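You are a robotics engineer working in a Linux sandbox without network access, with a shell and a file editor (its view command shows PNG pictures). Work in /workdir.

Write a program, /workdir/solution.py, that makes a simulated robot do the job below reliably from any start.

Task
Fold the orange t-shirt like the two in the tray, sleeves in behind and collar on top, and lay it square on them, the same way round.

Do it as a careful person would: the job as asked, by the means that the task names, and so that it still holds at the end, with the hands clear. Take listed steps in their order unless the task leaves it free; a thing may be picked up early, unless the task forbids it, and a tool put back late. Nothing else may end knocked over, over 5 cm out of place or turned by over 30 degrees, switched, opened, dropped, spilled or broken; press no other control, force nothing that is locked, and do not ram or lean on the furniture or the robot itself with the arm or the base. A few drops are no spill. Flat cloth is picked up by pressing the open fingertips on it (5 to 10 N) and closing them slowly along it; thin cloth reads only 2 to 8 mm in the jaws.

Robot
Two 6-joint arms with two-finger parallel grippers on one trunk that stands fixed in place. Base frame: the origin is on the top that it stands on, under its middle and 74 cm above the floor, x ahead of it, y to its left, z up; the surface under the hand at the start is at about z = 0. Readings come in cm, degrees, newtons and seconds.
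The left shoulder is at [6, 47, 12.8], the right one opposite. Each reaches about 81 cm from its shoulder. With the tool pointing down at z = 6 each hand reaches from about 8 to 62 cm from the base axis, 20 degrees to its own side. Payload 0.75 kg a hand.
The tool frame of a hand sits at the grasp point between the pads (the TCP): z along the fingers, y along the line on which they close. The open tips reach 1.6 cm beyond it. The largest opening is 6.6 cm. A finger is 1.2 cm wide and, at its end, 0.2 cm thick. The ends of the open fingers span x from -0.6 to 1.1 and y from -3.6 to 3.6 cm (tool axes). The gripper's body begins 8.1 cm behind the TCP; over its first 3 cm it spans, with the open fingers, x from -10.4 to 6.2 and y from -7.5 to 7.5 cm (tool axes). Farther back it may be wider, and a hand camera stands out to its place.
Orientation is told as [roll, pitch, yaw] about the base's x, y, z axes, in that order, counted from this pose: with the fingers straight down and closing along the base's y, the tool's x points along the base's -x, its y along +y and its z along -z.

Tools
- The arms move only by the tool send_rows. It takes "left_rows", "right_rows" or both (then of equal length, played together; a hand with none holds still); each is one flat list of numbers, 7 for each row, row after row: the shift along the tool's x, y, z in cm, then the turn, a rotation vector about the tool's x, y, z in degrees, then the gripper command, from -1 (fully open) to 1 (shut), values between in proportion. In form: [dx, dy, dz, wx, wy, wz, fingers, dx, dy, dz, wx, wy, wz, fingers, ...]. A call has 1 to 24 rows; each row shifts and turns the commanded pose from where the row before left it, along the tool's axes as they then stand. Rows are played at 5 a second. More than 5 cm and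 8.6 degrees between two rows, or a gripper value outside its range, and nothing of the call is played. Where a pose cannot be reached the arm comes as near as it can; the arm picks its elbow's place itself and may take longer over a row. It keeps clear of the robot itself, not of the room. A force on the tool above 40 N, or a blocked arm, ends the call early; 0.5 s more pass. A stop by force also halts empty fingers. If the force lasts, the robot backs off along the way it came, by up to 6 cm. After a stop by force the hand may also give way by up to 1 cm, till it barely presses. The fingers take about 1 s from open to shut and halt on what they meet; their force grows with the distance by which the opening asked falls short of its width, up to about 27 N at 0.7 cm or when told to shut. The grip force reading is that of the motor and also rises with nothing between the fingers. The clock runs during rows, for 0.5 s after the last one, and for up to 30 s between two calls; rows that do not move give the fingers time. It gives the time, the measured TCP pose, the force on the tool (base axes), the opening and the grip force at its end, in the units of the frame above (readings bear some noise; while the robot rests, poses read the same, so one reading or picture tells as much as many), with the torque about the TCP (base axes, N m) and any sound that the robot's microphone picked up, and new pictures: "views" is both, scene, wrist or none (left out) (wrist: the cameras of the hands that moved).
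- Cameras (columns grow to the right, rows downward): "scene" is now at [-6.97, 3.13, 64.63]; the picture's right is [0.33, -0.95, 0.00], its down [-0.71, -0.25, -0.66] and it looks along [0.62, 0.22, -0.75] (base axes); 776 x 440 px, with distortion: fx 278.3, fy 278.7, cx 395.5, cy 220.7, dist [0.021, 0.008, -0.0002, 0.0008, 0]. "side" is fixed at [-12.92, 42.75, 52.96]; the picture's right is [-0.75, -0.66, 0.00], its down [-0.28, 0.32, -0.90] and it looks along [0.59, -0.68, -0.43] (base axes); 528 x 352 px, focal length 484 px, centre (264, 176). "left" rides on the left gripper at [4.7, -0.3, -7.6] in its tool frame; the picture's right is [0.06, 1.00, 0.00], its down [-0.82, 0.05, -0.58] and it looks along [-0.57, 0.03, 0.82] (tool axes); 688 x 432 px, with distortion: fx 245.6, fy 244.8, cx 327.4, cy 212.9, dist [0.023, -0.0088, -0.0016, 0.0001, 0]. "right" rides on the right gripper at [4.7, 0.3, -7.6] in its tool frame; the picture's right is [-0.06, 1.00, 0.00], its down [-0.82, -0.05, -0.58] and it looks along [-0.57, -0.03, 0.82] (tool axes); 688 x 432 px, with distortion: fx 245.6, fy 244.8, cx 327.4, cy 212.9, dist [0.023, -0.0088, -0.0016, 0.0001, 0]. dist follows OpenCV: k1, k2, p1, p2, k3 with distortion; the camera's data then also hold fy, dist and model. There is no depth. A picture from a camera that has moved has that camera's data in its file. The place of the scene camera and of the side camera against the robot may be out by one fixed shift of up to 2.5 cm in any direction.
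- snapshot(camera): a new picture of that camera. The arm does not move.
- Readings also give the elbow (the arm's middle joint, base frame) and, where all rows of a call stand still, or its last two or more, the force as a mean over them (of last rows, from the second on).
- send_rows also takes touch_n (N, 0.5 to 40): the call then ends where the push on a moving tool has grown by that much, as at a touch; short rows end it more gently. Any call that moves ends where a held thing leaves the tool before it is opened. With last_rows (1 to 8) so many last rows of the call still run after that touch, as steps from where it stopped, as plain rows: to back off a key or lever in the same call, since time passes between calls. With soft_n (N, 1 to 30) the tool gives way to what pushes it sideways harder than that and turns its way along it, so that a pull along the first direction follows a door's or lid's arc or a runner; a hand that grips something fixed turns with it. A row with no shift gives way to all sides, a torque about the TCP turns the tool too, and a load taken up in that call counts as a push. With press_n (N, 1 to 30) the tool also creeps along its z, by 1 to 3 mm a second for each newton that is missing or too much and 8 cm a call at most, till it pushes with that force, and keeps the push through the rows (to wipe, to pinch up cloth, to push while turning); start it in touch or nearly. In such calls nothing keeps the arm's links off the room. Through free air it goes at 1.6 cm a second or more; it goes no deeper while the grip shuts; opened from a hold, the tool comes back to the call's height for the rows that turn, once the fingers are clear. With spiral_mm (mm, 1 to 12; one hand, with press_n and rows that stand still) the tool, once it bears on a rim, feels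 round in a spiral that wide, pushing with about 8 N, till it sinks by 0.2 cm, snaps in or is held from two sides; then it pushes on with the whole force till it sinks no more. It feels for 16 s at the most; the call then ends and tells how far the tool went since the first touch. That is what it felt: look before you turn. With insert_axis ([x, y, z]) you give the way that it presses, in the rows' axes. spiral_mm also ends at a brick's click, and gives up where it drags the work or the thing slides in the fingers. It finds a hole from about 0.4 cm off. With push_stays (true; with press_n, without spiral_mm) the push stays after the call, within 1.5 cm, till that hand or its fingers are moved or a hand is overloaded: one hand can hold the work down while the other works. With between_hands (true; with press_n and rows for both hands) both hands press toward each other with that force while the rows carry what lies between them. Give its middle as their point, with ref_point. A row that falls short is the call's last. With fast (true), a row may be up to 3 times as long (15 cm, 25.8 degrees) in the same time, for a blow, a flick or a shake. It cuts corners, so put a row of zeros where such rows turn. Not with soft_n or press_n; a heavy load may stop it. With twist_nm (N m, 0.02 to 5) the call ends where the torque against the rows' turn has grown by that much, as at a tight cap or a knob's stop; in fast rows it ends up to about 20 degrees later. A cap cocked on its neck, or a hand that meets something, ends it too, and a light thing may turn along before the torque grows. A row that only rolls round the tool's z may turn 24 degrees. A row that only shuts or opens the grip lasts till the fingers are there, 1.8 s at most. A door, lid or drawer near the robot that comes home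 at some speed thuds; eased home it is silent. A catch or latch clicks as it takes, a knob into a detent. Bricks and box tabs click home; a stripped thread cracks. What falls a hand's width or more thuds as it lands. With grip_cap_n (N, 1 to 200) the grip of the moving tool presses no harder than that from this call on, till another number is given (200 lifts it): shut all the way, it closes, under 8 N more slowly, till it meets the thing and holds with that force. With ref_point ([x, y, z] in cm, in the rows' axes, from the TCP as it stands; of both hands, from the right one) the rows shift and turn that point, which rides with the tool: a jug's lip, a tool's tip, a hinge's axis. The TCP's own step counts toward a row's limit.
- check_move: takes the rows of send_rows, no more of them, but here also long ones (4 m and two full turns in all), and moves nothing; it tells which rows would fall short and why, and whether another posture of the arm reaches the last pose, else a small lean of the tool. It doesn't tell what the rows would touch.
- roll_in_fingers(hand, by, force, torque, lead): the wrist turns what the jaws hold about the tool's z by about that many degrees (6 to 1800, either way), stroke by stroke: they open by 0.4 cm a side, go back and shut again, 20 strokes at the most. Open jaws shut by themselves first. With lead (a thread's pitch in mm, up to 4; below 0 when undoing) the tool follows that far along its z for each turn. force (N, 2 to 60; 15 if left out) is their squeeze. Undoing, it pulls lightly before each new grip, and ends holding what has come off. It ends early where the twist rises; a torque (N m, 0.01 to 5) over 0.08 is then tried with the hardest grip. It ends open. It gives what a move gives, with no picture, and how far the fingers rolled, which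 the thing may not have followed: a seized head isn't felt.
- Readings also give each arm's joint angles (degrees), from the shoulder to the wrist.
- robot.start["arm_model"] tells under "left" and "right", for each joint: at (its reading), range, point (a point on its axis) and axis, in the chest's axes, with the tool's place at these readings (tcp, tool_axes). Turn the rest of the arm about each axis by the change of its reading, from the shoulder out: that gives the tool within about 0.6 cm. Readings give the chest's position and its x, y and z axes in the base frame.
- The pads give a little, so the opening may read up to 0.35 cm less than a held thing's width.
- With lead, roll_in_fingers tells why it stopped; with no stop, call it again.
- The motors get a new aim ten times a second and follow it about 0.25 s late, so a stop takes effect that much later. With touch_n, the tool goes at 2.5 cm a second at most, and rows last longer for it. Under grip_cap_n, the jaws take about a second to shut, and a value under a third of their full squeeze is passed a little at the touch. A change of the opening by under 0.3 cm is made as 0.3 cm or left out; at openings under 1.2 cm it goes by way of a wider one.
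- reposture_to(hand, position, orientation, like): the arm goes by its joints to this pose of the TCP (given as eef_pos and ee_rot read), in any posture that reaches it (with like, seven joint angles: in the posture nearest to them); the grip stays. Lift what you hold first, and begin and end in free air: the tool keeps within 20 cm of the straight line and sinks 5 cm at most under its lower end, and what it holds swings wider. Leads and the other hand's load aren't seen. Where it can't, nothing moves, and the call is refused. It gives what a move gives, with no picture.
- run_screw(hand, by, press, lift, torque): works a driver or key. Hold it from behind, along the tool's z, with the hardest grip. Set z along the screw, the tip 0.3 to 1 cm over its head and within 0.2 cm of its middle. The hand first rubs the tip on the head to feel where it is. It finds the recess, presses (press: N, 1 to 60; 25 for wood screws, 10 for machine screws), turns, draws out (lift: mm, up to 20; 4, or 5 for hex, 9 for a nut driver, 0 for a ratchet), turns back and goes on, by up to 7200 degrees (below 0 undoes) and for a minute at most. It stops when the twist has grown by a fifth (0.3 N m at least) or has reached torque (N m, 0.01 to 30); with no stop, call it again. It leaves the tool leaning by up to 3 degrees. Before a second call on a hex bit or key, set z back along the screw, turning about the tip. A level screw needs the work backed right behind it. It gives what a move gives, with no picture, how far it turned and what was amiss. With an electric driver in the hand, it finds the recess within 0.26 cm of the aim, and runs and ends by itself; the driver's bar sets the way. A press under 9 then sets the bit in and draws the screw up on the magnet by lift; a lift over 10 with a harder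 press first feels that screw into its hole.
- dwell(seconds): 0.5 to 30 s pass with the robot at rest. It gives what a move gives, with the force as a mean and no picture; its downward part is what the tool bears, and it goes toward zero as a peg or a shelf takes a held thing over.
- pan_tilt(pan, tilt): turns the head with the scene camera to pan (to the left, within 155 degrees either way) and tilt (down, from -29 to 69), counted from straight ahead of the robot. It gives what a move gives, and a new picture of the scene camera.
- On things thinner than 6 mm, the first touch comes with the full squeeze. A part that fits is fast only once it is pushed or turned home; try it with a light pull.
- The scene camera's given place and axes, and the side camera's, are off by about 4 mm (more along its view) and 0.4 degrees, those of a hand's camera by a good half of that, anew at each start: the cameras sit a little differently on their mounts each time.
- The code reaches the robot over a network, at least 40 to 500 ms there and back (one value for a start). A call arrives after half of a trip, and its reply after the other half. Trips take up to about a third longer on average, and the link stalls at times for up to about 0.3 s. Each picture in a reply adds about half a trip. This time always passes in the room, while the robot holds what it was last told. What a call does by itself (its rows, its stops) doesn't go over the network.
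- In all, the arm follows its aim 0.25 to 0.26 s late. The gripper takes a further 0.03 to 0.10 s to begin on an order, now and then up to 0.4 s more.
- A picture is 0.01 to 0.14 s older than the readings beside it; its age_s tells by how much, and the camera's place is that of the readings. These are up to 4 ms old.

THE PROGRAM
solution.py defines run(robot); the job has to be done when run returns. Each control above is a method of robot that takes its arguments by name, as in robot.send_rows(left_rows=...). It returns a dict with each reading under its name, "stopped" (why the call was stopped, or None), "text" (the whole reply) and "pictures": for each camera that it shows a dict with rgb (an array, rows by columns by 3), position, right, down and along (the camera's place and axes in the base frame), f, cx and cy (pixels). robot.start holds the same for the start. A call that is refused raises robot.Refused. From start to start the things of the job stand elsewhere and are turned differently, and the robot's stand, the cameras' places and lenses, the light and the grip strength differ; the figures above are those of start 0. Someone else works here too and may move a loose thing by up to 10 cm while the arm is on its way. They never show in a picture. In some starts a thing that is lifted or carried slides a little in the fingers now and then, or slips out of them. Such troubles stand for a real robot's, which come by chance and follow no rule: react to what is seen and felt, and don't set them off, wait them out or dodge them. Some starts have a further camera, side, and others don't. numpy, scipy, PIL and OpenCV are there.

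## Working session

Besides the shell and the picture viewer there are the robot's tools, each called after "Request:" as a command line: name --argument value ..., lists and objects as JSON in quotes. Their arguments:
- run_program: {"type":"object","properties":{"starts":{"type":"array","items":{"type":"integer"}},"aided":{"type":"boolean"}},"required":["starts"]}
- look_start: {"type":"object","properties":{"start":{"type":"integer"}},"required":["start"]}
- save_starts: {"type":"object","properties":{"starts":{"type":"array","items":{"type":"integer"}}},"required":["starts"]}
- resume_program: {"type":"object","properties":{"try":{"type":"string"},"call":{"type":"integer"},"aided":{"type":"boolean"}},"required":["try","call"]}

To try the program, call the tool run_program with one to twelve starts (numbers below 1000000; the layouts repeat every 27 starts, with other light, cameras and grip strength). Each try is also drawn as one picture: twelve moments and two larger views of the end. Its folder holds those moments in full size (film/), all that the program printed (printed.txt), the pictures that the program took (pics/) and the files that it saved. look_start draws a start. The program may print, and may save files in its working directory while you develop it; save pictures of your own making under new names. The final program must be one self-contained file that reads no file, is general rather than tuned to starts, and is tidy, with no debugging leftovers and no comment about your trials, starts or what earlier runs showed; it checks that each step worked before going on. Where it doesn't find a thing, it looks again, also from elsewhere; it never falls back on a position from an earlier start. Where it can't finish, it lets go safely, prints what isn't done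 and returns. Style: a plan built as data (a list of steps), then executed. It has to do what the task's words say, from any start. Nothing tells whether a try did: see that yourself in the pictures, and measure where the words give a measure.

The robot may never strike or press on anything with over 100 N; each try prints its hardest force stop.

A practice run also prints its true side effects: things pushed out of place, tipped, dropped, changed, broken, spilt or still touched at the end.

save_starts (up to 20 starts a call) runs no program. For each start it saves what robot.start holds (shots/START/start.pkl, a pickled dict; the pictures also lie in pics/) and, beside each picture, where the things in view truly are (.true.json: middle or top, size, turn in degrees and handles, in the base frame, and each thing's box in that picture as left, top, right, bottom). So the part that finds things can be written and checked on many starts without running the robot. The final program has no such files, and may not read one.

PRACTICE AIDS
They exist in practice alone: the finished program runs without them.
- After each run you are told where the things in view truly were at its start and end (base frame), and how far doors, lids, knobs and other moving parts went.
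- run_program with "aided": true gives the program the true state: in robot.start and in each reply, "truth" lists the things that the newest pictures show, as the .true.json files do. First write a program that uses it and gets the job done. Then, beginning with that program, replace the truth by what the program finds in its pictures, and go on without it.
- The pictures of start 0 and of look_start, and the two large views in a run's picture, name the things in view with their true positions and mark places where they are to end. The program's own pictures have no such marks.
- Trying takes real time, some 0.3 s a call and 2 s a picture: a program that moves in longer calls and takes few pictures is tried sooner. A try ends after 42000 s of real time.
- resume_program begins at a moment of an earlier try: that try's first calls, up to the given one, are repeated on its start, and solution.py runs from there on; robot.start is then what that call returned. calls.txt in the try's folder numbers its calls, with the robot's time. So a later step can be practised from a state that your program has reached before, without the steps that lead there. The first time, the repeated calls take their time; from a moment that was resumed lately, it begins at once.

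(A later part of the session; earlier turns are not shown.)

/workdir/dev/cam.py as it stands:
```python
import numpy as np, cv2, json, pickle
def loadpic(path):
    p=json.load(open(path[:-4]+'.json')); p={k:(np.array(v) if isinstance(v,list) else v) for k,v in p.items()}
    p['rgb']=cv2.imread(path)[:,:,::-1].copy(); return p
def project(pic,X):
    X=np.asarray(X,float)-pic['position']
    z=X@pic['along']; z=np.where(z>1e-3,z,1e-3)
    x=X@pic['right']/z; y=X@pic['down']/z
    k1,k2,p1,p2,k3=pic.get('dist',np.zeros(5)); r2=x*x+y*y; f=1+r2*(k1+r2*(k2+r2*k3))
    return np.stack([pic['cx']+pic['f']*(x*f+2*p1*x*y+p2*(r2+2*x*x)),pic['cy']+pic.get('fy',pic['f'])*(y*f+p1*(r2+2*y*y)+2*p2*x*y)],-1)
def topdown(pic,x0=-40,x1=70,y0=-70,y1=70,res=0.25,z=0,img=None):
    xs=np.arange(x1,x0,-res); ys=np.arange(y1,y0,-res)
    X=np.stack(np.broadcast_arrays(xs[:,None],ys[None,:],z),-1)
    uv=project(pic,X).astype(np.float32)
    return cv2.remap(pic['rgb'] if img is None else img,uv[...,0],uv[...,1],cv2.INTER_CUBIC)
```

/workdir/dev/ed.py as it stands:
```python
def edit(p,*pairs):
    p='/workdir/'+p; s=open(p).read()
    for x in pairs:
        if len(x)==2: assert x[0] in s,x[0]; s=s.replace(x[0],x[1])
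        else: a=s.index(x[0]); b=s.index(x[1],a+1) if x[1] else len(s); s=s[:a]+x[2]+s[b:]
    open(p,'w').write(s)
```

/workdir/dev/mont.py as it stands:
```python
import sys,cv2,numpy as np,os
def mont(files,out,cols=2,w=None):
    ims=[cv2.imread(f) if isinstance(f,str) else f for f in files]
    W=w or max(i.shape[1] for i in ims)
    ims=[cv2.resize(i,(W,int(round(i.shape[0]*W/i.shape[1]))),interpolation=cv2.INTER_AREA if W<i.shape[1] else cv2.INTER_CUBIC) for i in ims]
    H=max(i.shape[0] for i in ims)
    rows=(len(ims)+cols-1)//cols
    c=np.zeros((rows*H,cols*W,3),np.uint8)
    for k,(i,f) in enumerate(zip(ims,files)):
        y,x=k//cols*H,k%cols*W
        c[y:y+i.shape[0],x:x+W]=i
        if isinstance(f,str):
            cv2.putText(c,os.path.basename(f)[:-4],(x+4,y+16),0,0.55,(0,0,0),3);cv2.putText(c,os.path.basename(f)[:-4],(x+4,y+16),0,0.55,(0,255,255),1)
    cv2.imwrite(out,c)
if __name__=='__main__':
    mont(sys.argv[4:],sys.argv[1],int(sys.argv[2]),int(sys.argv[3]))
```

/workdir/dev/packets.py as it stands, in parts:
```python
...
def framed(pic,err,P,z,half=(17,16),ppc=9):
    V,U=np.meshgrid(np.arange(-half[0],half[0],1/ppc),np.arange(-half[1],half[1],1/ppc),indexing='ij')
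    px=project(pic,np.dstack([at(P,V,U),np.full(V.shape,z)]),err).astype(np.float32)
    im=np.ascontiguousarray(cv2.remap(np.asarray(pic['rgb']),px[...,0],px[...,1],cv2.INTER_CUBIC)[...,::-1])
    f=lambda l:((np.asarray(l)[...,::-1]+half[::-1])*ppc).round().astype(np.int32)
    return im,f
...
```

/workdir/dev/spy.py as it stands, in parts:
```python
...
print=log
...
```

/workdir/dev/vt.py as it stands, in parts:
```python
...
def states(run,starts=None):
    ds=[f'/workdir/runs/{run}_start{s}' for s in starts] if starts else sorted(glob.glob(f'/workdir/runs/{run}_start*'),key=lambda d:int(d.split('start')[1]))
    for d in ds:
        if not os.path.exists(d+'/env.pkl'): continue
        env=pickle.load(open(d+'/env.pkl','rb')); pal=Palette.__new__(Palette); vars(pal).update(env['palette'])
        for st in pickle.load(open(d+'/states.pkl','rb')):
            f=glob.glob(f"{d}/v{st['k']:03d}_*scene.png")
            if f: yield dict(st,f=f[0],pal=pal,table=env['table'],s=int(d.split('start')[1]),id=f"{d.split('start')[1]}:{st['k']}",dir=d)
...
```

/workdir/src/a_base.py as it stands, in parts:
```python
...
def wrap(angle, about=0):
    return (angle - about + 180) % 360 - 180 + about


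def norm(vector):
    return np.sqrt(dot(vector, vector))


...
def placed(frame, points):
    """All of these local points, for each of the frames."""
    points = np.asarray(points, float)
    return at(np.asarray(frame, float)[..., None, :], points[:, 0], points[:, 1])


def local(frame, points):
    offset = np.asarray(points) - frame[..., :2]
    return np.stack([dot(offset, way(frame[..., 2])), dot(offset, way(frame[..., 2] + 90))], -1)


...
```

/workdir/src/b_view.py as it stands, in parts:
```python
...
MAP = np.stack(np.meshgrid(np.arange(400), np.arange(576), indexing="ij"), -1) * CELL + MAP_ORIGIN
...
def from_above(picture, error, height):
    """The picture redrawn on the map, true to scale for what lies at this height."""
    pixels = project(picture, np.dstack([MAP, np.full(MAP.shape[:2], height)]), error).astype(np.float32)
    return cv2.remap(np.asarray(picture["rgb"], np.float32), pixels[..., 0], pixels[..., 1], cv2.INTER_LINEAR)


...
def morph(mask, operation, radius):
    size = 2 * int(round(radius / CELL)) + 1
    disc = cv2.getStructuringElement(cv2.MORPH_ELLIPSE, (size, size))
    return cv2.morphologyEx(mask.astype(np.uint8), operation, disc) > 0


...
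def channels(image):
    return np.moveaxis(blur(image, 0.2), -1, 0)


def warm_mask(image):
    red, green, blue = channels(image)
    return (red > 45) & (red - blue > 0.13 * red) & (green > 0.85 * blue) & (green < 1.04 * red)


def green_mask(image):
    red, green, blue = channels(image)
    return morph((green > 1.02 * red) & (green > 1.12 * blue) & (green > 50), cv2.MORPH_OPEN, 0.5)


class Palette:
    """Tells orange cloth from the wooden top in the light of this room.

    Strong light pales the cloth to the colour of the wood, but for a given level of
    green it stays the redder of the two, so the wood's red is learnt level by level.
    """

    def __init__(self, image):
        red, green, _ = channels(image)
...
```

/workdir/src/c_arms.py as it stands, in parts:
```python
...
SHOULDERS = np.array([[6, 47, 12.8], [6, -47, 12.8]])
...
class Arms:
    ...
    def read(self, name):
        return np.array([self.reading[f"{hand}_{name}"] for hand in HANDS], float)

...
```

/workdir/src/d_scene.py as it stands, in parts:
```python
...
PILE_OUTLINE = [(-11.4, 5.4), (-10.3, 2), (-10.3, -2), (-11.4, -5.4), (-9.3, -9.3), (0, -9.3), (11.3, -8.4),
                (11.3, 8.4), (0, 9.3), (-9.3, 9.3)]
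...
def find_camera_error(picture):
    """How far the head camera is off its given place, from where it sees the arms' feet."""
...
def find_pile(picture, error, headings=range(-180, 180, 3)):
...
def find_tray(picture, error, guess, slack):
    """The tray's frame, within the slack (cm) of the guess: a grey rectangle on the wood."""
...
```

```bash
cd /workdir && python3 dev/packets.py 032 && python3 dev/zst.py 032 028
```

```text
22
id      col sd | far u(c,f) | held u(c,f) | v top(far,held) | v fold(far,held) | neck v,u | top | len sleeve(far,held) | grip u(c,f)
54:58    1 -1 |  -9.9  -7.5 |   8.4   6.5 |  -8.6 -10.1 |  10.1  10.8 | -10.0   0.1 |   9.3 |  22.1  20.6  20.1 |   8.9   9.6 True
55:59   -1  1 |  -7.2  -7.5 |   9.0   7.1 | -10.0  -7.8 |  10.3  12.7 |  -9.5   0.6 |   8.8 |  23.4  19.3  22.6 |   9.8   9.3 False
56:58   -1  1 |  -8.4  -9.3 |   9.3   6.5 | -10.3  -7.1 |   9.1  12.5 |  -9.2   0.3 |   8.6 |  22.6  20.1  21.2 |   9.7   9.2 True
60:59   -1  1 |  -8.3  -8.2 |  10.2   6.8 | -10.9  -8.1 |   9.7  10.7 | -11.5   1.2 |   9.1 |  22.8  19.3  20.5 |   9.9   9.4 True
61:83    1 -1 |  -7.7  -7.2 |   8.8   7.7 | -10.0 -11.2 |   9.9   9.7 | -10.0  -0.1 |  10.7 |  21.7  21.7  18.1 |   8.8   9.7 True
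63:63    1 -1 | -10.1 -10.3 |   7.5   5.6 |  -9.4 -10.4 |  10.5  10.9 | -10.0  -1.2 |   8.2 |  21.6  20.5  19.4 |   8.7   9.7 True
64:63    1 -1 |  -8.5  -9.6 |   9.5   7.8 | -10.9  -8.3 |   6.9  11.3 | -10.4  -0.2 |   8.7 |  22.6  21.6  20.6 |   8.9   9.7 True
65:56   -1  1 | -10.0  -8.1 |  10.2   7.3 | -11.4  -9.7 |   9.6  10.8 | -10.5   1.1 |   7.6 |  22.1  21.0  20.5 |   9.7   9.0 True
72:58    1 -1 |  -9.6  -7.1 |   9.2   5.7 |  -8.8  -8.6 |  11.9  11.0 | -10.0  -0.8 |   8.6 |  22.0  20.6  19.8 |   8.8   9.7 False
75:58   -1  1 |  -8.9  -8.4 |  10.1   7.3 | -11.9  -9.7 |   8.4  11.6 | -10.8   2.0 |   8.0 |  22.1  20.1  19.9 |   9.9   8.9 False
76:67   -1  1 |  -8.6  -8.7 |   9.2   7.3 | -11.7  -8.7 |   9.6  12.0 |  -9.7   0.2 |   8.4 |  22.3  20.0  21.0 |  10.0   8.9 True
14:47   -1  1 |  -9.8  -7.2 |   8.6   7.1 | -11.2  -9.2 |  10.1  10.8 | -11.0   0.1 |   8.4 |  23.1  18.0  19.3 |   9.8   8.8 False
15:48    1 -1 | -10.9 -11.5 |   6.8   6.5 | -10.3  -9.1 |  10.6  11.0 | -10.1  -1.3 |   8.3 |  22.9  20.7  20.0 |   8.5   9.0 False
17:81    1 -1 | -10.5 -13.3 |   7.8   7.0 | -11.5 -12.4 |   7.2  10.3 | -12.4   1.0 |   8.6 |  24.2  19.7  20.2 |   8.7   8.9 False
20:59    1 -1 | -10.0 -11.6 |   9.5   7.6 | -10.8 -10.4 |   9.9  10.4 | -11.3  -0.1 |   7.6 |  23.4  22.2  21.1 |   8.9   9.2 True
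23:69    1 -1 | -10.7 -11.2 |   6.8   6.1 | -10.9 -11.8 |   8.6   9.4 | -12.3  -0.7 |   8.7 |  23.1  20.1  19.4 |   8.3   9.4 False
31:54   -1  1 | -11.6  -7.0 |   8.7   6.5 | -10.1  -8.9 |  10.6  10.7 | -10.6  -1.2 |   8.3 |  22.9  18.3  19.6 |   9.8   8.6 False
35:47   -1  1 | -10.8  -7.8 |   7.9   6.8 | -11.7 -10.0 |   9.8  10.8 |  -9.9  -0.2 |   8.2 |  22.2  19.3  21.6 |   9.7   8.7 False
37:72    1  1 | -10.0  -8.4 |   8.7   7.3 | -12.0 -11.3 |   8.1  11.4 | -12.2   0.8 |   8.8 |  24.3  18.4  23.2 |   9.4   9.5 False
39:50    1  1 |  -9.2  -8.1 |   8.7   6.8 | -13.6 -10.3 |   7.7   9.5 | -12.0   0.3 |   8.4 |  22.6  18.6  20.8 |   9.3   9.4 True
mean          |  -9.5  -8.9 |   8.8   6.9 | -10.8  -9.7 |   9.4  10.9 | -10.7   0.1 |   8.6 |  22.7  20.0  20.4 |   9.3   9.2
sd            |   1.1   1.7 |   1.0   0.6 |   1.2   1.3 |   1.2   0.9 |   1.0   0.9 |   0.6 |   0.7   1.1   1.1 |   0.5   0.3
```

View /workdir/tmp/m.png

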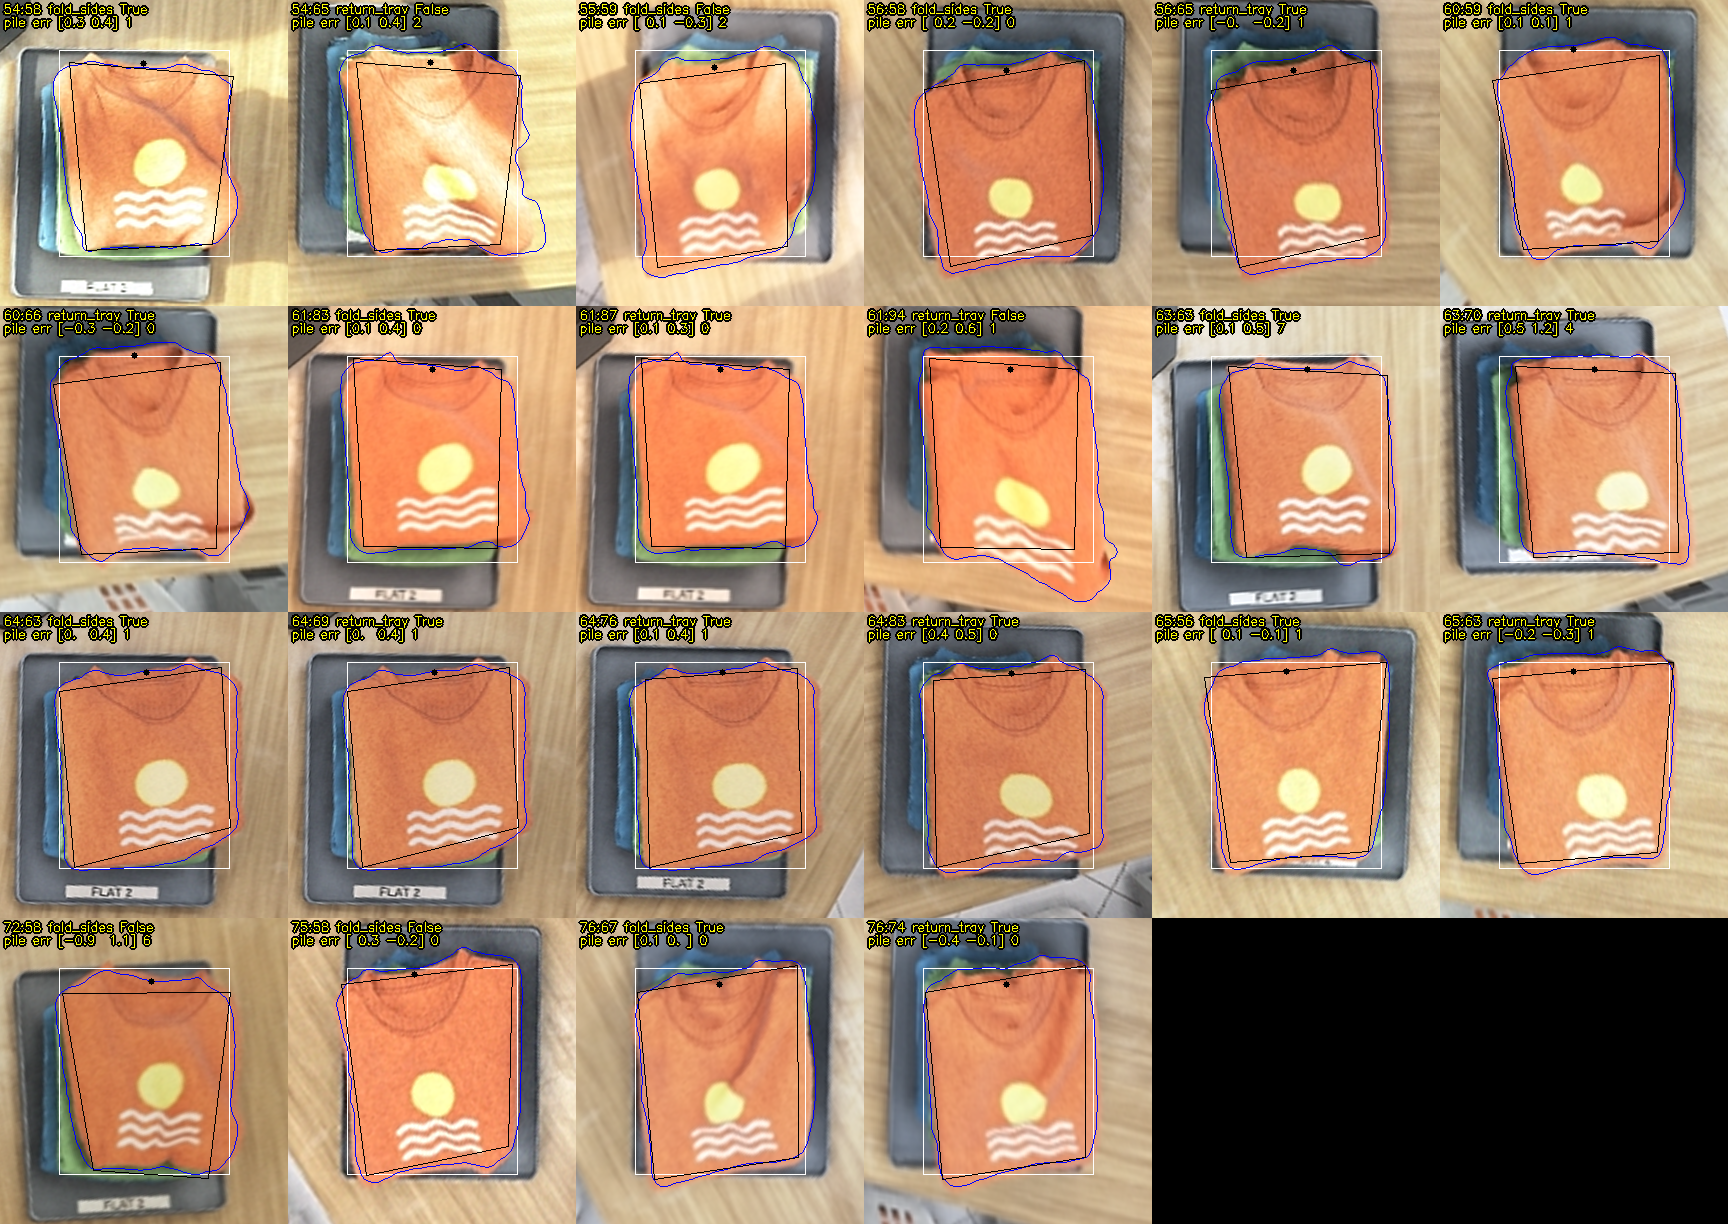

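```bash
cd /workdir && cat > tmp/x.py <<'E'
exec(open('/workdir/dev/vt.py').read())
for st in states('032',['65']):
    if st['act']=='fold_sides':
        for k,v in st['truth'].items(): print(k,v)
E
python3 tmp/x.py; sed -n 1,200p runs/032_start61/log.txt | cut -c1-260; ls runs/032_start61/film
```

```text
orange t-shirt {'name': 'orange t-shirt', 'centre': [30.1, 21.6, 5.7], 'corners': [[40.8, 29.9, 6.4], [25.8, 33.5, 6.1], [17.5, 14.1, 5.5], [37.2, 9.5, 4.4]], 'top_z': 7.6, 'own_corners': [[33.4, 10.4, 5.1], [24.7, 13.4, 5.2], [31.4, 14.1, 4.7], [27.3, 21.4, 5.9]], 'lies_open': 0.28, 'neck': [28.3, 11.6, 5.5]}
folded green t-shirt {'name': 'folded green t-shirt', 'centre': [30.5, 21.9, 3.5], 'size': [18.9, 22.9, 2.1], 'yaw': 162.0, 'tilt': 0, 'foot_top_z': [2.5, 4.6]}
folded blue t-shirt {'name': 'folded blue t-shirt', 'centre': [31.0, 21.0, 1.4], 'size': [18.9, 22.9, 2.1], 'yaw': 160.0, 'tilt': 0, 'foot_top_z': [0.2, 2.6]}
ironing tray {'name': 'ironing tray', 'centre': [31.2, 22.6, 0.7], 'size': [23.5, 30.0, 1.4], 'yaw': 160.0, 'tilt': 0, 'foot_top_z': [0.0, 1.4]}
>>> search
1 attempt.look t=2.3
2 attempt.look t=3.7
   area 294 frame None hem None flat None halved None tray [36.8, 44.6, 8.5] laid False flaws 
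>>> open_out
3 hang_by_two.pinch t=8.0 cpu=1.0 |l 27.8,10.2,3.7 F3 w4.01 |r 33.9,-6.6,4.0 F3 w4.01
Setback while trying to open the shirt out until its hem shows: the shirt seems to have been moved
4 let_go.release t=9.1 |l 27.7,10.1,3.6 F4 w4.01 |r 33.9,-6.6,3.9 F4 w4.01
5 let_go.release t=10.4 |l 27.3,10.6,10.5 F-5 w4.01 |r 33.5,-6.9,10.6 F-5 w4.01
6 attempt.look t=13.0
   area 294 frame None hem None flat None halved None tray [36.8, 44.6, 8.5] laid False flaws 
>>> open_out
7 hang_by_two.pinch t=17.0 cpu=0.8 |l 27.8,10.0,3.8 F3 w4.01 |r 33.8,-6.6,4.0 F3 w4.01
8 hang_by_two.pinch t=18.2 |l 27.7,9.9,0.5 F14 w4.01 |r 33.6,-6.6,0.2 F9 w3.98
9 hang_by_two.pinch t=19.1 |l 27.7,9.9,0.5 F15 w4.01 |r 33.7,-6.4,0.2 F12 w3.96
10 pinch.shut t=21.2 |l 27.6,9.7,0.6 F13 w0.36 |r 33.9,-6.2,0.2 F11 w0.48
11 open_out.hang_by_two t=25.6 |l 48.7,13.6,49.1 F7 w0.36 |r 48.7,-13.5,48.9 F2 w0.46
12 open_out.hang_by_two t=29.2 |l 42.4,13.7,28.9 F4 w0.34 |r 42.2,-13.6,29.1 F1 w0.46
13 open_out.hang_by_two t=32.5 |l 8.5,13.2,1.7 F4 w0.34 |r 8.4,-13.3,1.8 F4 w0.46
14 hang_by_two.release t=38.7 |l 8.4,13.4,1.5 F2 w3.02 |r 8.4,-13.3,1.8 F1 w3.05
15 hang_by_two.release t=40.2 |l 5.3,13.8,9.1 F-6 w3.02 |r 5.3,-14.0,9.3 F-6 w3.05
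16 attempt.look t=42.8
   area 906 frame None hem [[36.0, 16.2], [8.5, 14.2]] flat None halved None tray [36.8, 44.6, 8.5] laid False flaws 
>>> spread
17 hang_by_two.pinch t=47.3 cpu=0.7 |l 12.1,19.6,17.1 F-0 w4.03 |r 33.8,4.3,17.9 F-1 w4.06 !! None right hand out of reach, approached as far as the arm can: row 15 (row 15: the arm is stretched; short by 0.8 cm and 3.0 degrees)
18 hang_by_two.pinch t=48.2 |l 11.9,19.3,16.8 F-1 w4.03 |r 33.9,4.3,17.8 F0 w4.06 !! None right hand out of reach, approached as far as the arm can: row 1 (row 1: the arm is stretched; short by 0.7 cm and 7.0 degrees)
Setback while trying to spread the shirt, front up: a hand fell short of its place
19 attempt.look t=52.0
   area 907 frame None hem [[36.0, 16.2], [8.5, 14.5]] flat None halved None tray [36.8, 44.6, 8.5] laid False flaws 
>>> spread
20 hang_by_two.pinch t=56.4 cpu=0.6 |l 11.9,19.2,17.5 F3 w4.03 |r 33.9,4.8,16.9 F-3 w4.06 !! None right hand out of reach, approached as far as the arm can: row 15 (row 15: the arm is stretched; short by 0.4 cm and 1.0 degrees)
21 hang_by_two.pinch t=57.5 |l 11.7,19.0,17.2 F3 w4.03 |r 34.0,4.8,16.1 F2 w4.06 !! None right hand out of reach, approached as far as the arm can: row 1 (row 1: the arm is stretched; short by 0.8 cm and 7.0 degrees)
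Setback while trying to spread the shirt, front up: a hand fell short of its place
22 attempt.look t=61.1
   area 907 frame None hem None flat None halved None tray [36.8, 44.6, 8.5] laid False flaws 
>>> open_out
23 hang_by_two.pinch t=65.0 cpu=0.8 |l 8.6,14.2,3.1 F4 w4.03 |r 14.1,-15.3,3.8 F3 w4.06
Setback while trying to open the shirt out until its hem shows: the shirt seems to have been moved
24 let_go.release t=66.1 |l 8.6,14.2,2.9 F5 w4.03 |r 14.1,-15.3,3.7 F4 w4.06
25 let_go.release t=67.4 |l 8.7,14.8,10.4 F-5 w4.03 |r 13.9,-15.7,11.2 F-5 w4.06
26 attempt.look t=69.8
   area 907 frame None hem [[36.0, 16.0], [8.5, 14.5]] flat None halved None tray [36.8, 44.6, 8.5] laid False flaws 
>>> spread
27 hang_by_two.pinch t=74.2 cpu=0.6 |l 12.0,19.5,17.0 F3 w4.03 |r 33.8,4.7,17.9 F-2 w4.06
28 hang_by_two.pinch t=75.2 |l 11.8,19.3,16.6 F1 w4.03 |r 33.7,4.8,17.7 F-1 w4.06 !! None right hand out of reach, approached as far as the arm can: row 1 (row 1: the arm is stretched; short by 0.6 cm and 6.0 degrees)
Setback while trying to spread the shirt, front up: a hand fell short of its place
29 attempt.look t=79.1
   area 907 frame None hem [[38.8, -7.8], [36.0, 16.2]] flat None halved None tray [36.8, 44.6, 8.5] laid False flaws 
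>>> spread
30 hang_by_two.pinch t=82.9 cpu=0.6 |l 36.0,15.8,3.3 F4 w4.03 |r 39.1,-7.7,3.5 F3 w4.06
31 hang_by_two.pinch t=84.0 |l 36.1,15.8,0.4 F18 w4.08 |r 39.0,-7.5,0.2 F15 w4.08
32 pinch.shut t=85.5 |l 36.1,15.5,0.4 F15 w0.31 |r 38.6,-7.1,0.2 F12 w0.29
33 spread.hang_by_two t=89.7 |l 48.4,13.0,48.4 F4 w0.29 |r 48.7,-13.0,48.2 F8 w0.29
34 spread.hang_by_two t=93.3 |l 42.2,13.2,28.4 F3 w0.29 |r 42.1,-13.5,28.5 F3 w0.29
35 spread.hang_by_two t=96.6 |l 8.1,13.1,1.7 F3 w0.29 |r 8.4,-13.6,1.5 F5 w0.29
36 hang_by_two.release t=98.8 |l 8.1,13.0,1.7 F0 w3.0 |r 8.4,-13.4,1.5 F0 w2.98
37 hang_by_two.release t=100.1 |l 5.1,13.9,8.9 F-4 w3.0 |r 5.2,-14.2,8.9 F-5 w2.98
38 attempt.look t=102.7
   area 1394 frame [47.8, -4.6, 167.5] hem None flat [48.1, -3.2, 174.0] halved None tray [36.8, 44.6, 8.5] laid False flaws [1.0, -2.5, 0.8, -1.1, -1.1, 0.1]
>>> fold_half
39 fold_half.pinch t=107.1 cpu=1.4 |l 27.7,10.6,3.3 F4 w3.98 |r 25.1,-14.3,3.2 F3 w3.98
Setback while trying to fold its lower half behind: the shirt seems to have been moved
40 let_go.release t=108.2 |l 27.7,10.5,3.2 F4 w3.98 |r 25.1,-14.4,3.1 F4 w3.98
41 let_go.release t=109.5 |l 27.5,10.9,10.3 F-4 w3.98 |r 24.8,-14.6,10.2 F-5 w3.98
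42 attempt.look t=111.9
   area 1394 frame [47.9, -4.6, 167.9] hem None flat [48.1, -3.1, 174.4] halved None tray [36.8, 44.6, 8.5] laid False flaws [1.0, -2.5, 0.7, -1.1, -1.2, 0.0]
>>> fold_half
43 fold_half.pinch t=116.3 cpu=1.4 |l 27.4,10.3,3.4 F3 w3.98 |r 25.4,-14.5,3.6 F3 w3.98
44 fold_half.pinch t=117.5 |l 27.4,10.4,0.4 F19 w3.98 |r 25.2,-14.3,0.2 F11 w3.96
45 pinch.shut t=123.2 |l 27.6,10.3,0.4 F15 w0.46 |r 25.3,-14.1,0.1 F12 w0.36
46 attempt.fold_half t=127.2 |l 33.2,8.6,24.3 F6 w0.41 |r 51.1,-8.9,25.8 F-8 w0.34
47 attempt.fold_half t=130.3 |l 16.0,-7.7,1.6 F1 w0.41 |r 34.4,-25.8,1.1 F-4 w0.34
48 fold_half.release t=131.9 |l 15.9,-7.8,1.5 F-2 w2.21 |r 34.3,-25.8,1.1 F1 w2.23
49 fold_half.release t=133.2 |l 13.6,-10.0,7.9 F-4 w2.21 |r 32.0,-28.3,9.7 F-5 w2.23
50 attempt.look t=136.8
   area 731 frame [39.1, -2.1, 225.8] hem None flat None halved 21.8 tray [36.8, 44.6, 8.5] laid False flaws [31.5, -34.0, 0.0, 9.9, 0.9, -0.8]
>>> draw_tray
51 draw_tray.slide_tray t=142.0 cpu=0.5 |l 51.5,46.3,3.3 F4 w2.59
Setback while trying to draw the tray within reach of both hands: the shirt seems to have been moved
52 let_go.release t=143.1 |l 51.5,46.3,3.2 F4 w2.59
53 let_go.release t=144.4 |l 51.0,46.3,9.7 F-5 w2.59
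54 attempt.look t=148.6
   area 732 frame [39.1, -2.1, 225.8] hem None flat None halved 21.8 tray [36.8, 44.6, 8.5] laid False flaws [31.5, -34.0, 0.0, 9.9, 0.9, -0.8]
>>> draw_tray
55 draw_tray.slide_tray t=153.8 cpu=0.6 |l 51.4,46.2,3.3 F4 w2.59
56 draw_tray.slide_tray t=155.0 |l 51.5,46.8,0.2 F15 w2.5
57 slide_tray.shut t=156.3 |l 51.7,46.8,0.3 F14 w0.43
58 draw_tray.slide_tray t=161.3 |l 28.7,11.0,0.4 F11 w0.43
59 slide_tray.release t=162.4 |l 28.4,10.9,0.3 F11 w2.35
60 slide_tray.release t=163.7 |l 28.1,11.3,7.2 F-5 w2.42
61 attempt.look t=166.3
   area 731 frame [39.1, -2.1, 225.9] hem None flat None halved 21.7 tray [27.1, 26.5, -85.7] laid False flaws [31.5, -34.0, 0.0, 9.9, 1.0, -0.8]
>>> fold_sides
62 fold_sides.pinch t=170.6 |l 28.8,0.2,3.1 F3 w6.43 |r 19.0,-9.2,3.2 F4 w4.54
Setback while trying to fold the sleeves in behind and lay the shirt on the pile: the shirt seems to have been moved
63 let_go.release t=171.7 |l 28.8,0.2,2.9 F3 w6.43 |r 19.0,-9.2,3.2 F4 w4.54
64 let_go.release t=173.1 |l 28.7,0.3,9.4 F-5 w6.43 |r 19.0,-9.6,10.5 F-6 w4.54
65 attempt.look t=176.2
   area 731 frame [39.1, -2.1, 225.9] hem None flat None halved 21.7 tray [27.1, 26.5, -85.7] laid False flaws [31.5, -34.0, 0.0, 9.9, 0.9, -0.8]
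>>> fold_sides
66 fold_sides.pinch t=180.4 |l 29.0,0.1,3.4 F2 w6.43 |r 19.1,-9.2,3.6 F4 w4.54
67 fold_sides.pinch t=181.5 |l 29.0,-0.1,0.9 F21 w6.43 |r 19.3,-8.8,0.7 F19 w4.56
68 pinch.shut t=183.8 |l 28.7,-0.4,0.9 F16 w0.65 |r 19.3,-8.5,0.7 F16 w0.48
69 attempt.fold_sides t=186.4 |l 35.3,-6.9,30.0 F-4 w0.6 |r 25.6,-16.5,32.4 F-7 w0.48
70 fold_sides.lay_square t=190.3 |l 21.2,30.8,38.4 F7 w0.55 |r 21.7,16.6,37.8 F-7 w0.46
71 fold_sides.lay_square t=193.2 |l 37.5,33.1,21.8 F0 w0.55 |r 39.2,18.9,22.1 F1 w0.43
72 fold_sides.lay_square t=196.1 |l 20.8,30.6,7.2 F3 w0.53 |r 22.4,16.4,5.8 F0 w0.41
73 fold_sides.lay_square t=197.0 |l 20.7,31.1,6.9 F-0 w0.53 |r 21.9,16.5,6.2 F-4 w0.41
LAY 1 1 [0.0, 0.0, 0.0] [[0.7, 1.3], [4.2, 5.3], [2.4, 4.2], [-2.2, -1.9]] [1.0, 0.3, 2.3] True
74 fold_sides.lay_square t=199.8 |l 29.2,31.9,30.0 F-7 w0.53 |r 30.6,18.0,27.2 F-3 w0.41
75 fold_sides.lay_square t=201.7 |l 19.8,33.4,37.9 F-4 w0.53 |r 20.6,19.7,35.7 F6 w0.41
76 fold_sides.lay_square t=204.7 |l 36.5,34.3,22.5 F3 w0.53 |r 36.9,19.8,23.9 F1 w0.41
77 fold_sides.lay_square t=207.4 |l 20.7,32.4,7.0 F2 w0.53 |r 22.5,18.4,5.9 F2 w0.41
78 fold_sides.lay_square t=208.3 |l 20.5,33.0,6.9 F-1 w0.53 |r 21.7,18.5,6.4 F-3 w0.38
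LAY 1 1 [-1.5, -2.4, -1.8] [[-0.1, 0.6], [0.9, 4.8], [0.7, 4.2], [-0.7, -0.7]] [0.2, 0.3, 0.7] True
79 fold_sides.release t=210.8 |l 20.6,32.8,6.9 F1 w2.42 |r 21.7,18.3,6.2 F-2 w2.4
80 fold_sides.release t=212.1 |l 16.6,33.4,15.1 F-5 w2.42 |r 17.7,17.8,14.4 F-5 w2.4
81 attempt.fold_sides t=215.7 |l 20.7,34.3,11.6 F-5 w3.53 |r 22.5,17.4,9.2 F-5 w3.48
82 attempt.fold_sides t=218.7 |l 32.6,35.5,11.4 F-6 w3.53 |r 34.5,18.8,9.5 F-2 w3.48
83 attempt.look t=222.4
   area 398 frame [24.5, 38.9, 289.8] hem None flat None halved None tray [27.1, 26.6, -85.8] laid True flaws [31.5, -34.0, 0.0, 10.8, 5.4, 3.4]
>>> return_tray
84 return_tray.slide_tray t=226.2 cpu=1.0 |l 28.3,11.4,3.7 F3 w2.62
Setback while trying to put the tray back: the shirt seems to have been moved
85 let_go.release t=227.3 |l 28.3,11.4,3.5 F2 w2.62
86 let_go.release t=228.6 |l 28.1,11.7,10.4 F-6 w2.62
87 attempt.look t=231.0
   area 398 frame [24.4, 38.9, 289.9] hem None flat None halved None tray [27.1, 26.6, -85.8] laid True flaws [31.5, -34.0, 0.0, 10.8, 5.4, 3.4]
>>> return_tray
88 return_tray.slide_tray t=234.9 cpu=1.1 |l 28.4,11.5,3.7 F3 w2.62
89 return_tray.slide_tray t=236.0 |l 28.2,11.7,0.3 F10 w2.59
90 slide_tray.shut t=237.3 |l 28.3,11.6,0.4 F11 w0.43
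91 return_tray.slide_tray t=242.2 |l 51.5,45.7,0.3 F6 w0.43
92 slide_tray.release t=244.1 |l 51.5,45.7,0.3 F-0 w2.42
93 slide_tray.release t=245.5 |l 50.9,46.4,6.6 F-5 w2.42
94 attempt.look t=249.6
   area 485 frame None hem None flat None halved None tray [36.8, 43.4, 9.8] laid False flaws 
TIME UP
00_0s.png
01_17s.png
02_43s.png
03_61s.png
04_79s.png
05_103s.png
06_123s.png
07_149s.png
08_171s.png
09_197s.png
10_226s.png
11_250s.png
```

```bash
cd /workdir && cat > tmp/x.py <<'E'
exec(open('/workdir/dev/vt.py').read())
seen={}
for d in sorted(glob.glob('/workdir/runs/0[23]*_start*')):
    s=int(d.split('start')[1]); f=glob.glob(d+'/v002_attempt.look_scene.png')
    if f and os.path.exists(d+'/states.pkl'): seen[s]=(f[0],d)
for s,(f,d) in sorted(seen.items()):
    st=pickle.load(open(d+'/states.pkl','rb'))[0]; g=st['truth'].get('folded green t-shirt')
    if not g: continue
    p=loadpic(f); e=find_camera_error(p); im=from_above(p,e,3.6); r,gr,b=channels(im); m=norm(MAP-g['centre'][:2])<7
    w=warm_mask(im)&(norm(MAP-(20,0))<35)&(norm(MAP-g['centre'][:2])>22)
    feet=(np.minimum(*[norm(MAP-s_[:2]) for s_ in SHOULDERS])<8)&(r>10)&(r<110)
    n=im[feet].mean(0)
    print(s,np.median(im[m],0).round(),np.percentile(gr[m]/r[m],(2,50)).round(2),np.percentile(gr[m]/b[m],(2,50)).round(2),'wood g/r',np.percentile(gr[w]/r[w],(50,99)).round(2),'feet',n.round(),(n[1]/n[[0,2]]).round(2))
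E
python3 tmp/x.py
```

```text
0 [207. 233. 167.] [1.07 1.12] [1.31 1.39] wood g/r [0.88 0.95] feet [71. 64. 57.] [0.9  1.12]
1 [215. 235. 196.] [1.08 1.09] [1.18 1.2 ] wood g/r [0.89 0.94] feet [59. 56. 57.] [0.95 0.99]
2 [179. 214. 156.] [1.18 1.2 ] [1.34 1.37] wood g/r [0.86 0.95] feet [59. 54. 50.] [0.92 1.08]
4 [177. 213. 159.] [1.19 1.2 ] [1.32 1.34] wood g/r [0.85 0.92] feet [60. 56. 53.] [0.92 1.05]
5 [190. 237. 177.] [1.23 1.25] [1.31 1.34] wood g/r [0.89 0.96] feet [63. 61. 58.] [0.97 1.06]
7 [168. 210. 163.] [1.23 1.25] [1.27 1.29] wood g/r [0.86 0.94] feet [55. 53. 53.] [0.96 1.  ]
8 [178. 227. 180.] [1.26 1.28] [1.24 1.26] wood g/r [0.88 0.94] feet [62. 61. 62.] [0.99 0.98]
9 [173. 210. 152.] [1.2  1.22] [1.36 1.39] wood g/r [0.83 0.93] feet [68. 62. 56.] [0.91 1.11]
10 [141. 179. 123.] [1.25 1.26] [1.43 1.45] wood g/r [0.82 0.91] feet [63. 57. 53.] [0.91 1.08]
11 [216. 255. 193.] [1.14 1.18] [1.27 1.32] wood g/r [0.86 0.99] feet [62. 58. 54.] [0.93 1.07]
12 [204. 225. 170.] [1.09 1.11] [1.29 1.32] wood g/r [0.87 0.94] feet [58. 52. 47.] [0.9 1.1]
14 [188. 225. 156.] [1.17 1.2 ] [1.4  1.44] wood g/r [0.86 0.94] feet [59. 56. 50.] [0.94 1.11]
15 [152. 199. 153.] [1.28 1.31] [1.27 1.3 ] wood g/r [0.87 0.94] feet [51. 50. 51.] [0.98 0.98]
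16 [217. 227. 180.] [1.03 1.04] [1.23 1.26] wood g/r [0.83 0.91] feet [65. 57. 54.] [0.89 1.06]
17 [198. 249. 189.] [1.24 1.26] [1.29 1.32] wood g/r [0.89 0.98] feet [67. 66. 63.] [0.98 1.04]
18 [206. 234. 186.] [1.11 1.14] [1.2  1.26] wood g/r [0.92 0.98] feet [56. 54. 51.] [0.95 1.05]
20 [163. 203. 136.] [1.23 1.25] [1.46 1.49] wood g/r [0.83 0.95] feet [68. 62. 55.] [0.91 1.13]
21 [179. 207. 148.] [1.07 1.15] [1.3 1.4] wood g/r [0.87 0.94] feet [64. 57. 52.] [0.9 1.1]
23 [185. 226. 163.] [1.2  1.22] [1.36 1.39] wood g/r [0.85 0.94] feet [66. 62. 57.] [0.93 1.08]
29 [151. 186. 136.] [1.21 1.23] [1.34 1.37] wood g/r [0.87 0.95] feet [55. 52. 49.] [0.95 1.05]
31 [182. 226. 176.] [1.22 1.24] [1.26 1.28] wood g/r [0.88 0.94] feet [61. 59. 57.] [0.96 1.03]
35 [182. 231. 170.] [1.25 1.26] [1.33 1.35] wood g/r [0.85 0.95] feet [64. 61. 59.] [0.95 1.03]
37 [164. 202. 139.] [1.21 1.23] [1.43 1.45] wood g/r [0.82 0.91] feet [59. 53. 49.] [0.9  1.08]
39 [145. 186. 131.] [1.26 1.29] [1.4  1.42] wood g/r [0.86 0.95] feet [52. 50. 47.] [0.96 1.06]
54 [221. 253. 194.] [1.1  1.15] [1.23 1.3 ] wood g/r [0.94 0.99] feet [66. 65. 59.] [0.98 1.1 ]
55 [225. 242. 193.] [1.06 1.08] [1.21 1.25] wood g/r [0.88 0.93] feet [65. 61. 58.] [0.93 1.05]
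56 [148. 195. 143.] [1.3  1.32] [1.35 1.37] wood g/r [0.87 0.95] feet [52. 51. 49.] [0.98 1.03]
59 [226. 231. 174.] [1.01 1.02] [1.28 1.33] wood g/r [0.86 0.92] feet [65. 55. 47.] [0.84 1.15]
60 [172. 222. 168.] [1.27 1.29] [1.3  1.32] wood g/r [0.91 0.97] feet [60. 60. 57.] [1.   1.04]
61 [188. 218. 150.] [1.13 1.15] [1.41 1.45] wood g/r [0.8 0.9] feet [64. 55. 49.] [0.86 1.12]
63 [179. 224. 181.] [1.23 1.25] [1.21 1.24] wood g/r [0.9  0.96] feet [60. 60. 61.] [1.   0.99]
64 [145. 186. 138.] [1.25 1.28] [1.31 1.34] wood g/r [0.86 0.92] feet [53. 51. 50.] [0.96 1.02]
65 [175. 224. 171.] [1.24 1.28] [1.28 1.31] wood g/r [0.91 0.97] feet [65. 64. 61.] [0.99 1.05]
72 [145. 182. 125.] [1.24 1.26] [1.43 1.46] wood g/r [0.85 0.94] feet [50. 47. 42.] [0.94 1.12]
75 [171. 221. 164.] [1.27 1.29] [1.33 1.35] wood g/r [0.87 0.94] feet [59. 57. 56.] [0.97 1.02]
76 [170. 219. 172.] [1.26 1.29] [1.25 1.27] wood g/r [0.91 0.96] feet [61. 61. 61.] [0.99 0.99]
```

```bash
cd /workdir && python3 - <<'E'
import sys; sys.path.insert(0,'dev')
from ed import edit
edit('src/b_view.py',('def green_mask(image):','class Palette:','''def green_mask(image):
    """What is greener than the wooden top is anywhere, whatever the colour of the light."""
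    red, green, blue = channels(image)
    wood = warm_mask(image) & (norm(MAP - (20, -8)) < 25)
    limit = np.percentile(np.r_[green[wood] / red[wood], 0.9], 98) + 0.05
    return morph((green > limit * red) & (green > 0.54 * (red + blue)) & (green > np.maximum(1.03 * blue, 50)),
                 cv2.MORPH_OPEN, 0.5)


'''))
E
cat > dev/piles.py <<'E'
# usage: piles.py RUN.. : pile fit against the truth
exec(open('/workdir/dev/vt.py').read())
sys.argv=sys.argv; from packets import framed,txt
np.set_printoptions(precision=1,suppress=True,sign=' ',floatmode='fixed')
ims=[];E=[]
for run in sys.argv[1:]:
  for st in states(run):
    if st['act'] not in('search','draw_tray') or not st['truth']: continue
    g=st['truth']['folded green t-shirt']; T=st['truth']['ironing tray']; P=np.r_[g['centre'][:2],g['yaw']-90]; T=np.r_[T['centre'][:2],T['yaw']-90]
    p=loadpic(st['f']); B=find_pile(p,st['error'])
    if B is None: print(st['id'],'none'); continue
    Tb=find_tray(p,st['error'],B,3.2)
    e=np.r_[local(P,B[:2]),wrap(B[2]-P[2]),local(T,Tb[:2]),wrap(Tb[2]-T[2])]; E.append(e)
    print(st['id'],st['act'][:4],e,'in tray',np.r_[local(T,P[:2]),P[2]-T[2]])
    if abs(e[2])>2.5 or norm(e[:2])>0.9:
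        im,f=framed(p,st['error'],P,3.6); cv2.polylines(im,[f(local(P,placed(B,PILE_OUTLINE)))],True,(0,0,255),1); txt(im,st['id']+str(e[:3])); ims.append(im)
print(np.mean(E,0),np.std(E,0)); 
if ims: mont(ims,'/workdir/tmp/m.png',6)
E
python3 dev/piles.py 028 032
```

```text
11:2 sear [ 0.2  0.6  0.7  0.1  0.2 -0.5] in tray [-0.7  0.4  1.0]
14:2 sear [ 0.1  0.3  1.4 -0.1  0.2  0.3] in tray [-0.7  0.5  1.0]
14:35 draw [ 0.2 -0.2  0.9  0.0  0.1  0.0] in tray [-0.7  0.5  1.0]
15:2 sear [-0.1  0.6  0.8 -0.1  0.1  0.2] in tray [-0.7  0.4  2.0]
15:35 draw [ 0.1  0.4  0.8 -0.2 -0.2 -0.1] in tray [-0.7  0.4  1.0]
17:2 sear [ 0.3  0.6  1.4  0.2  0.2  0.3] in tray [-0.7  0.5  1.0]
17:65 draw [ 0.2  0.6 -0.1 -0.1  0.1  0.1] in tray [ 1.9  0.1  0.0]
18:2 sear [-0.1  0.3  1.0 -0.2  0.1  0.2] in tray [-0.7  0.5  1.0]
20:2 sear [ 0.1  0.5  1.4 -0.2  0.2  0.3] in tray [-0.7  0.5  1.0]
20:46 draw [ 0.0  0.2  0.5 -0.2 -0.1  0.5] in tray [-0.7  0.5  2.0]
23:2 sear [ 0.3  0.6  0.3  0.1  0.1  0.1] in tray [-0.7  0.4  2.0]
23:48 draw [ 0.2  0.5  0.5 -0.0 -0.0 -0.6] in tray [-0.6  0.4  1.0]
23:55 draw [ 0.3  0.5  0.5 -0.0 -0.1 -0.5] in tray [-0.8  0.4  1.0]
29:2 sear [ 0.0  0.4  1.3 -0.2 -0.0  0.6] in tray [-0.7  0.5  1.0]
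31:2 sear [-0.2  0.6  0.8 -0.2  0.2 -0.3] in tray [-0.6  0.5  1.0]
31:41 draw [ 0.3  0.0  0.4  0.2  0.3  0.4] in tray [-0.8  0.5  2.0]
35:2 sear [ 0.2  0.3  1.4  0.0  0.1  0.2] in tray [-0.7  0.4  1.0]
35:35 draw [ 0.2 -0.2  0.5  0.1  0.1 -0.1] in tray [-0.7  0.5  1.0]
37:2 sear [ 0.1  0.5  0.7 -0.0  0.0  0.5] in tray [-0.6  0.4  2.0]
37:53 draw [ 0.1  0.3  0.2 -0.1 -0.1  0.4] in tray [-0.7  0.5  2.0]
37:60 draw [ 0.2  0.4  0.9 -0.1 -0.2 -0.1] in tray [-0.7  0.4  1.0]
39:2 sear [ 0.2  0.6  1.2  0.1  0.2 -0.2] in tray [-0.7  0.5  1.0]
39:38 draw [ 0.2  0.5  0.1 -0.2  0.0  0.3] in tray [-0.7  0.4  2.0]
54:2 sear [-0.0  0.3  1.0 -0.2 -0.0  0.1] in tray [-0.7  0.4  1.0]
54:35 draw [ 0.3  0.3  0.9  0.0 -0.1 -0.4] in tray [-0.7  0.4  1.0]
55:2 sear [ 0.1  0.4  1.4 -0.0  0.0 -0.4] in tray [-0.7  0.4  1.0]
55:40 draw [-0.1 -0.3  1.4 -0.1  0.1 -0.1] in tray [-0.7  0.5  1.0]
56:2 sear [ 0.1  0.6  1.7 -0.0  0.1  0.1] in tray [-0.7  0.5  1.0]
56:35 draw [ 0.3 -0.2  0.5  0.2  0.1 -0.3] in tray [-0.6  0.4  1.0]
60:2 sear [-0.1  0.4  0.9 -0.2  0.0 -0.1] in tray [-0.8  0.5  1.0]
60:35 draw [ 0.1 -0.0  1.3  0.1  0.2  0.4] in tray [-0.6  0.4  1.0]
61:2 sear [ 0.1  0.5  0.7  0.0  0.2  0.5] in tray [-0.7  0.4  2.0]
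61:54 draw [ 0.1  0.5  0.7  0.0  0.2  0.5] in tray [-0.7  0.4  2.0]
61:61 draw [ 0.1  0.3  0.1  0.0 -0.0  0.3] in tray [-0.6  0.4  2.0]
63:2 sear [ 0.2  0.9  1.0  0.4  0.1  0.2] in tray [-0.6  0.5  1.0]
63:35 draw [-0.1  0.6  0.9 -0.1  0.4 -0.9] in tray [-0.7  0.4  1.0]
64:2 sear [ 0.2  0.6  1.0  0.1  0.2  0.6] in tray [-0.6  0.4  2.0]
64:50 draw [ 0.1  0.6  1.0 -0.2  0.0  0.1] in tray [-0.6  0.4  1.0]
65:2 sear [ 0.2  0.6  0.8 -0.0  0.1 -0.5] in tray [-0.7  0.4  1.0]
65:37 draw [ 0.1 -0.2  1.0  0.1  0.0 -0.2] in tray [-0.9  0.4  2.0]
72:2 sear [ 0.0  0.5  1.1 -0.2  0.1  0.2] in tray [-0.7  0.5  1.0]
72:35 draw [ 0.1  0.3  0.5 -0.1 -0.1 -0.4] in tray [-0.7  0.5  1.0]
75:2 sear [ 0.2  0.6  0.5  0.0  0.2  0.5] in tray [-0.7  0.5  2.0]
75:35 draw [ 0.2 -0.2  1.1  0.1  0.1  0.3] in tray [-0.7  0.5  1.0]
76:2 sear [ 0.1  0.7  1.1 -0.1  0.2 -0.1] in tray [-0.7  0.4  1.0]
76:44 draw [ 0.2 -0.1  0.6  0.1  0.1  0.0] in tray [-0.7  0.5  1.0]
[ 0.1  0.4  0.8 -0.0  0.1  0.1] [ 0.1  0.3  0.4  0.1  0.1  0.4]
```

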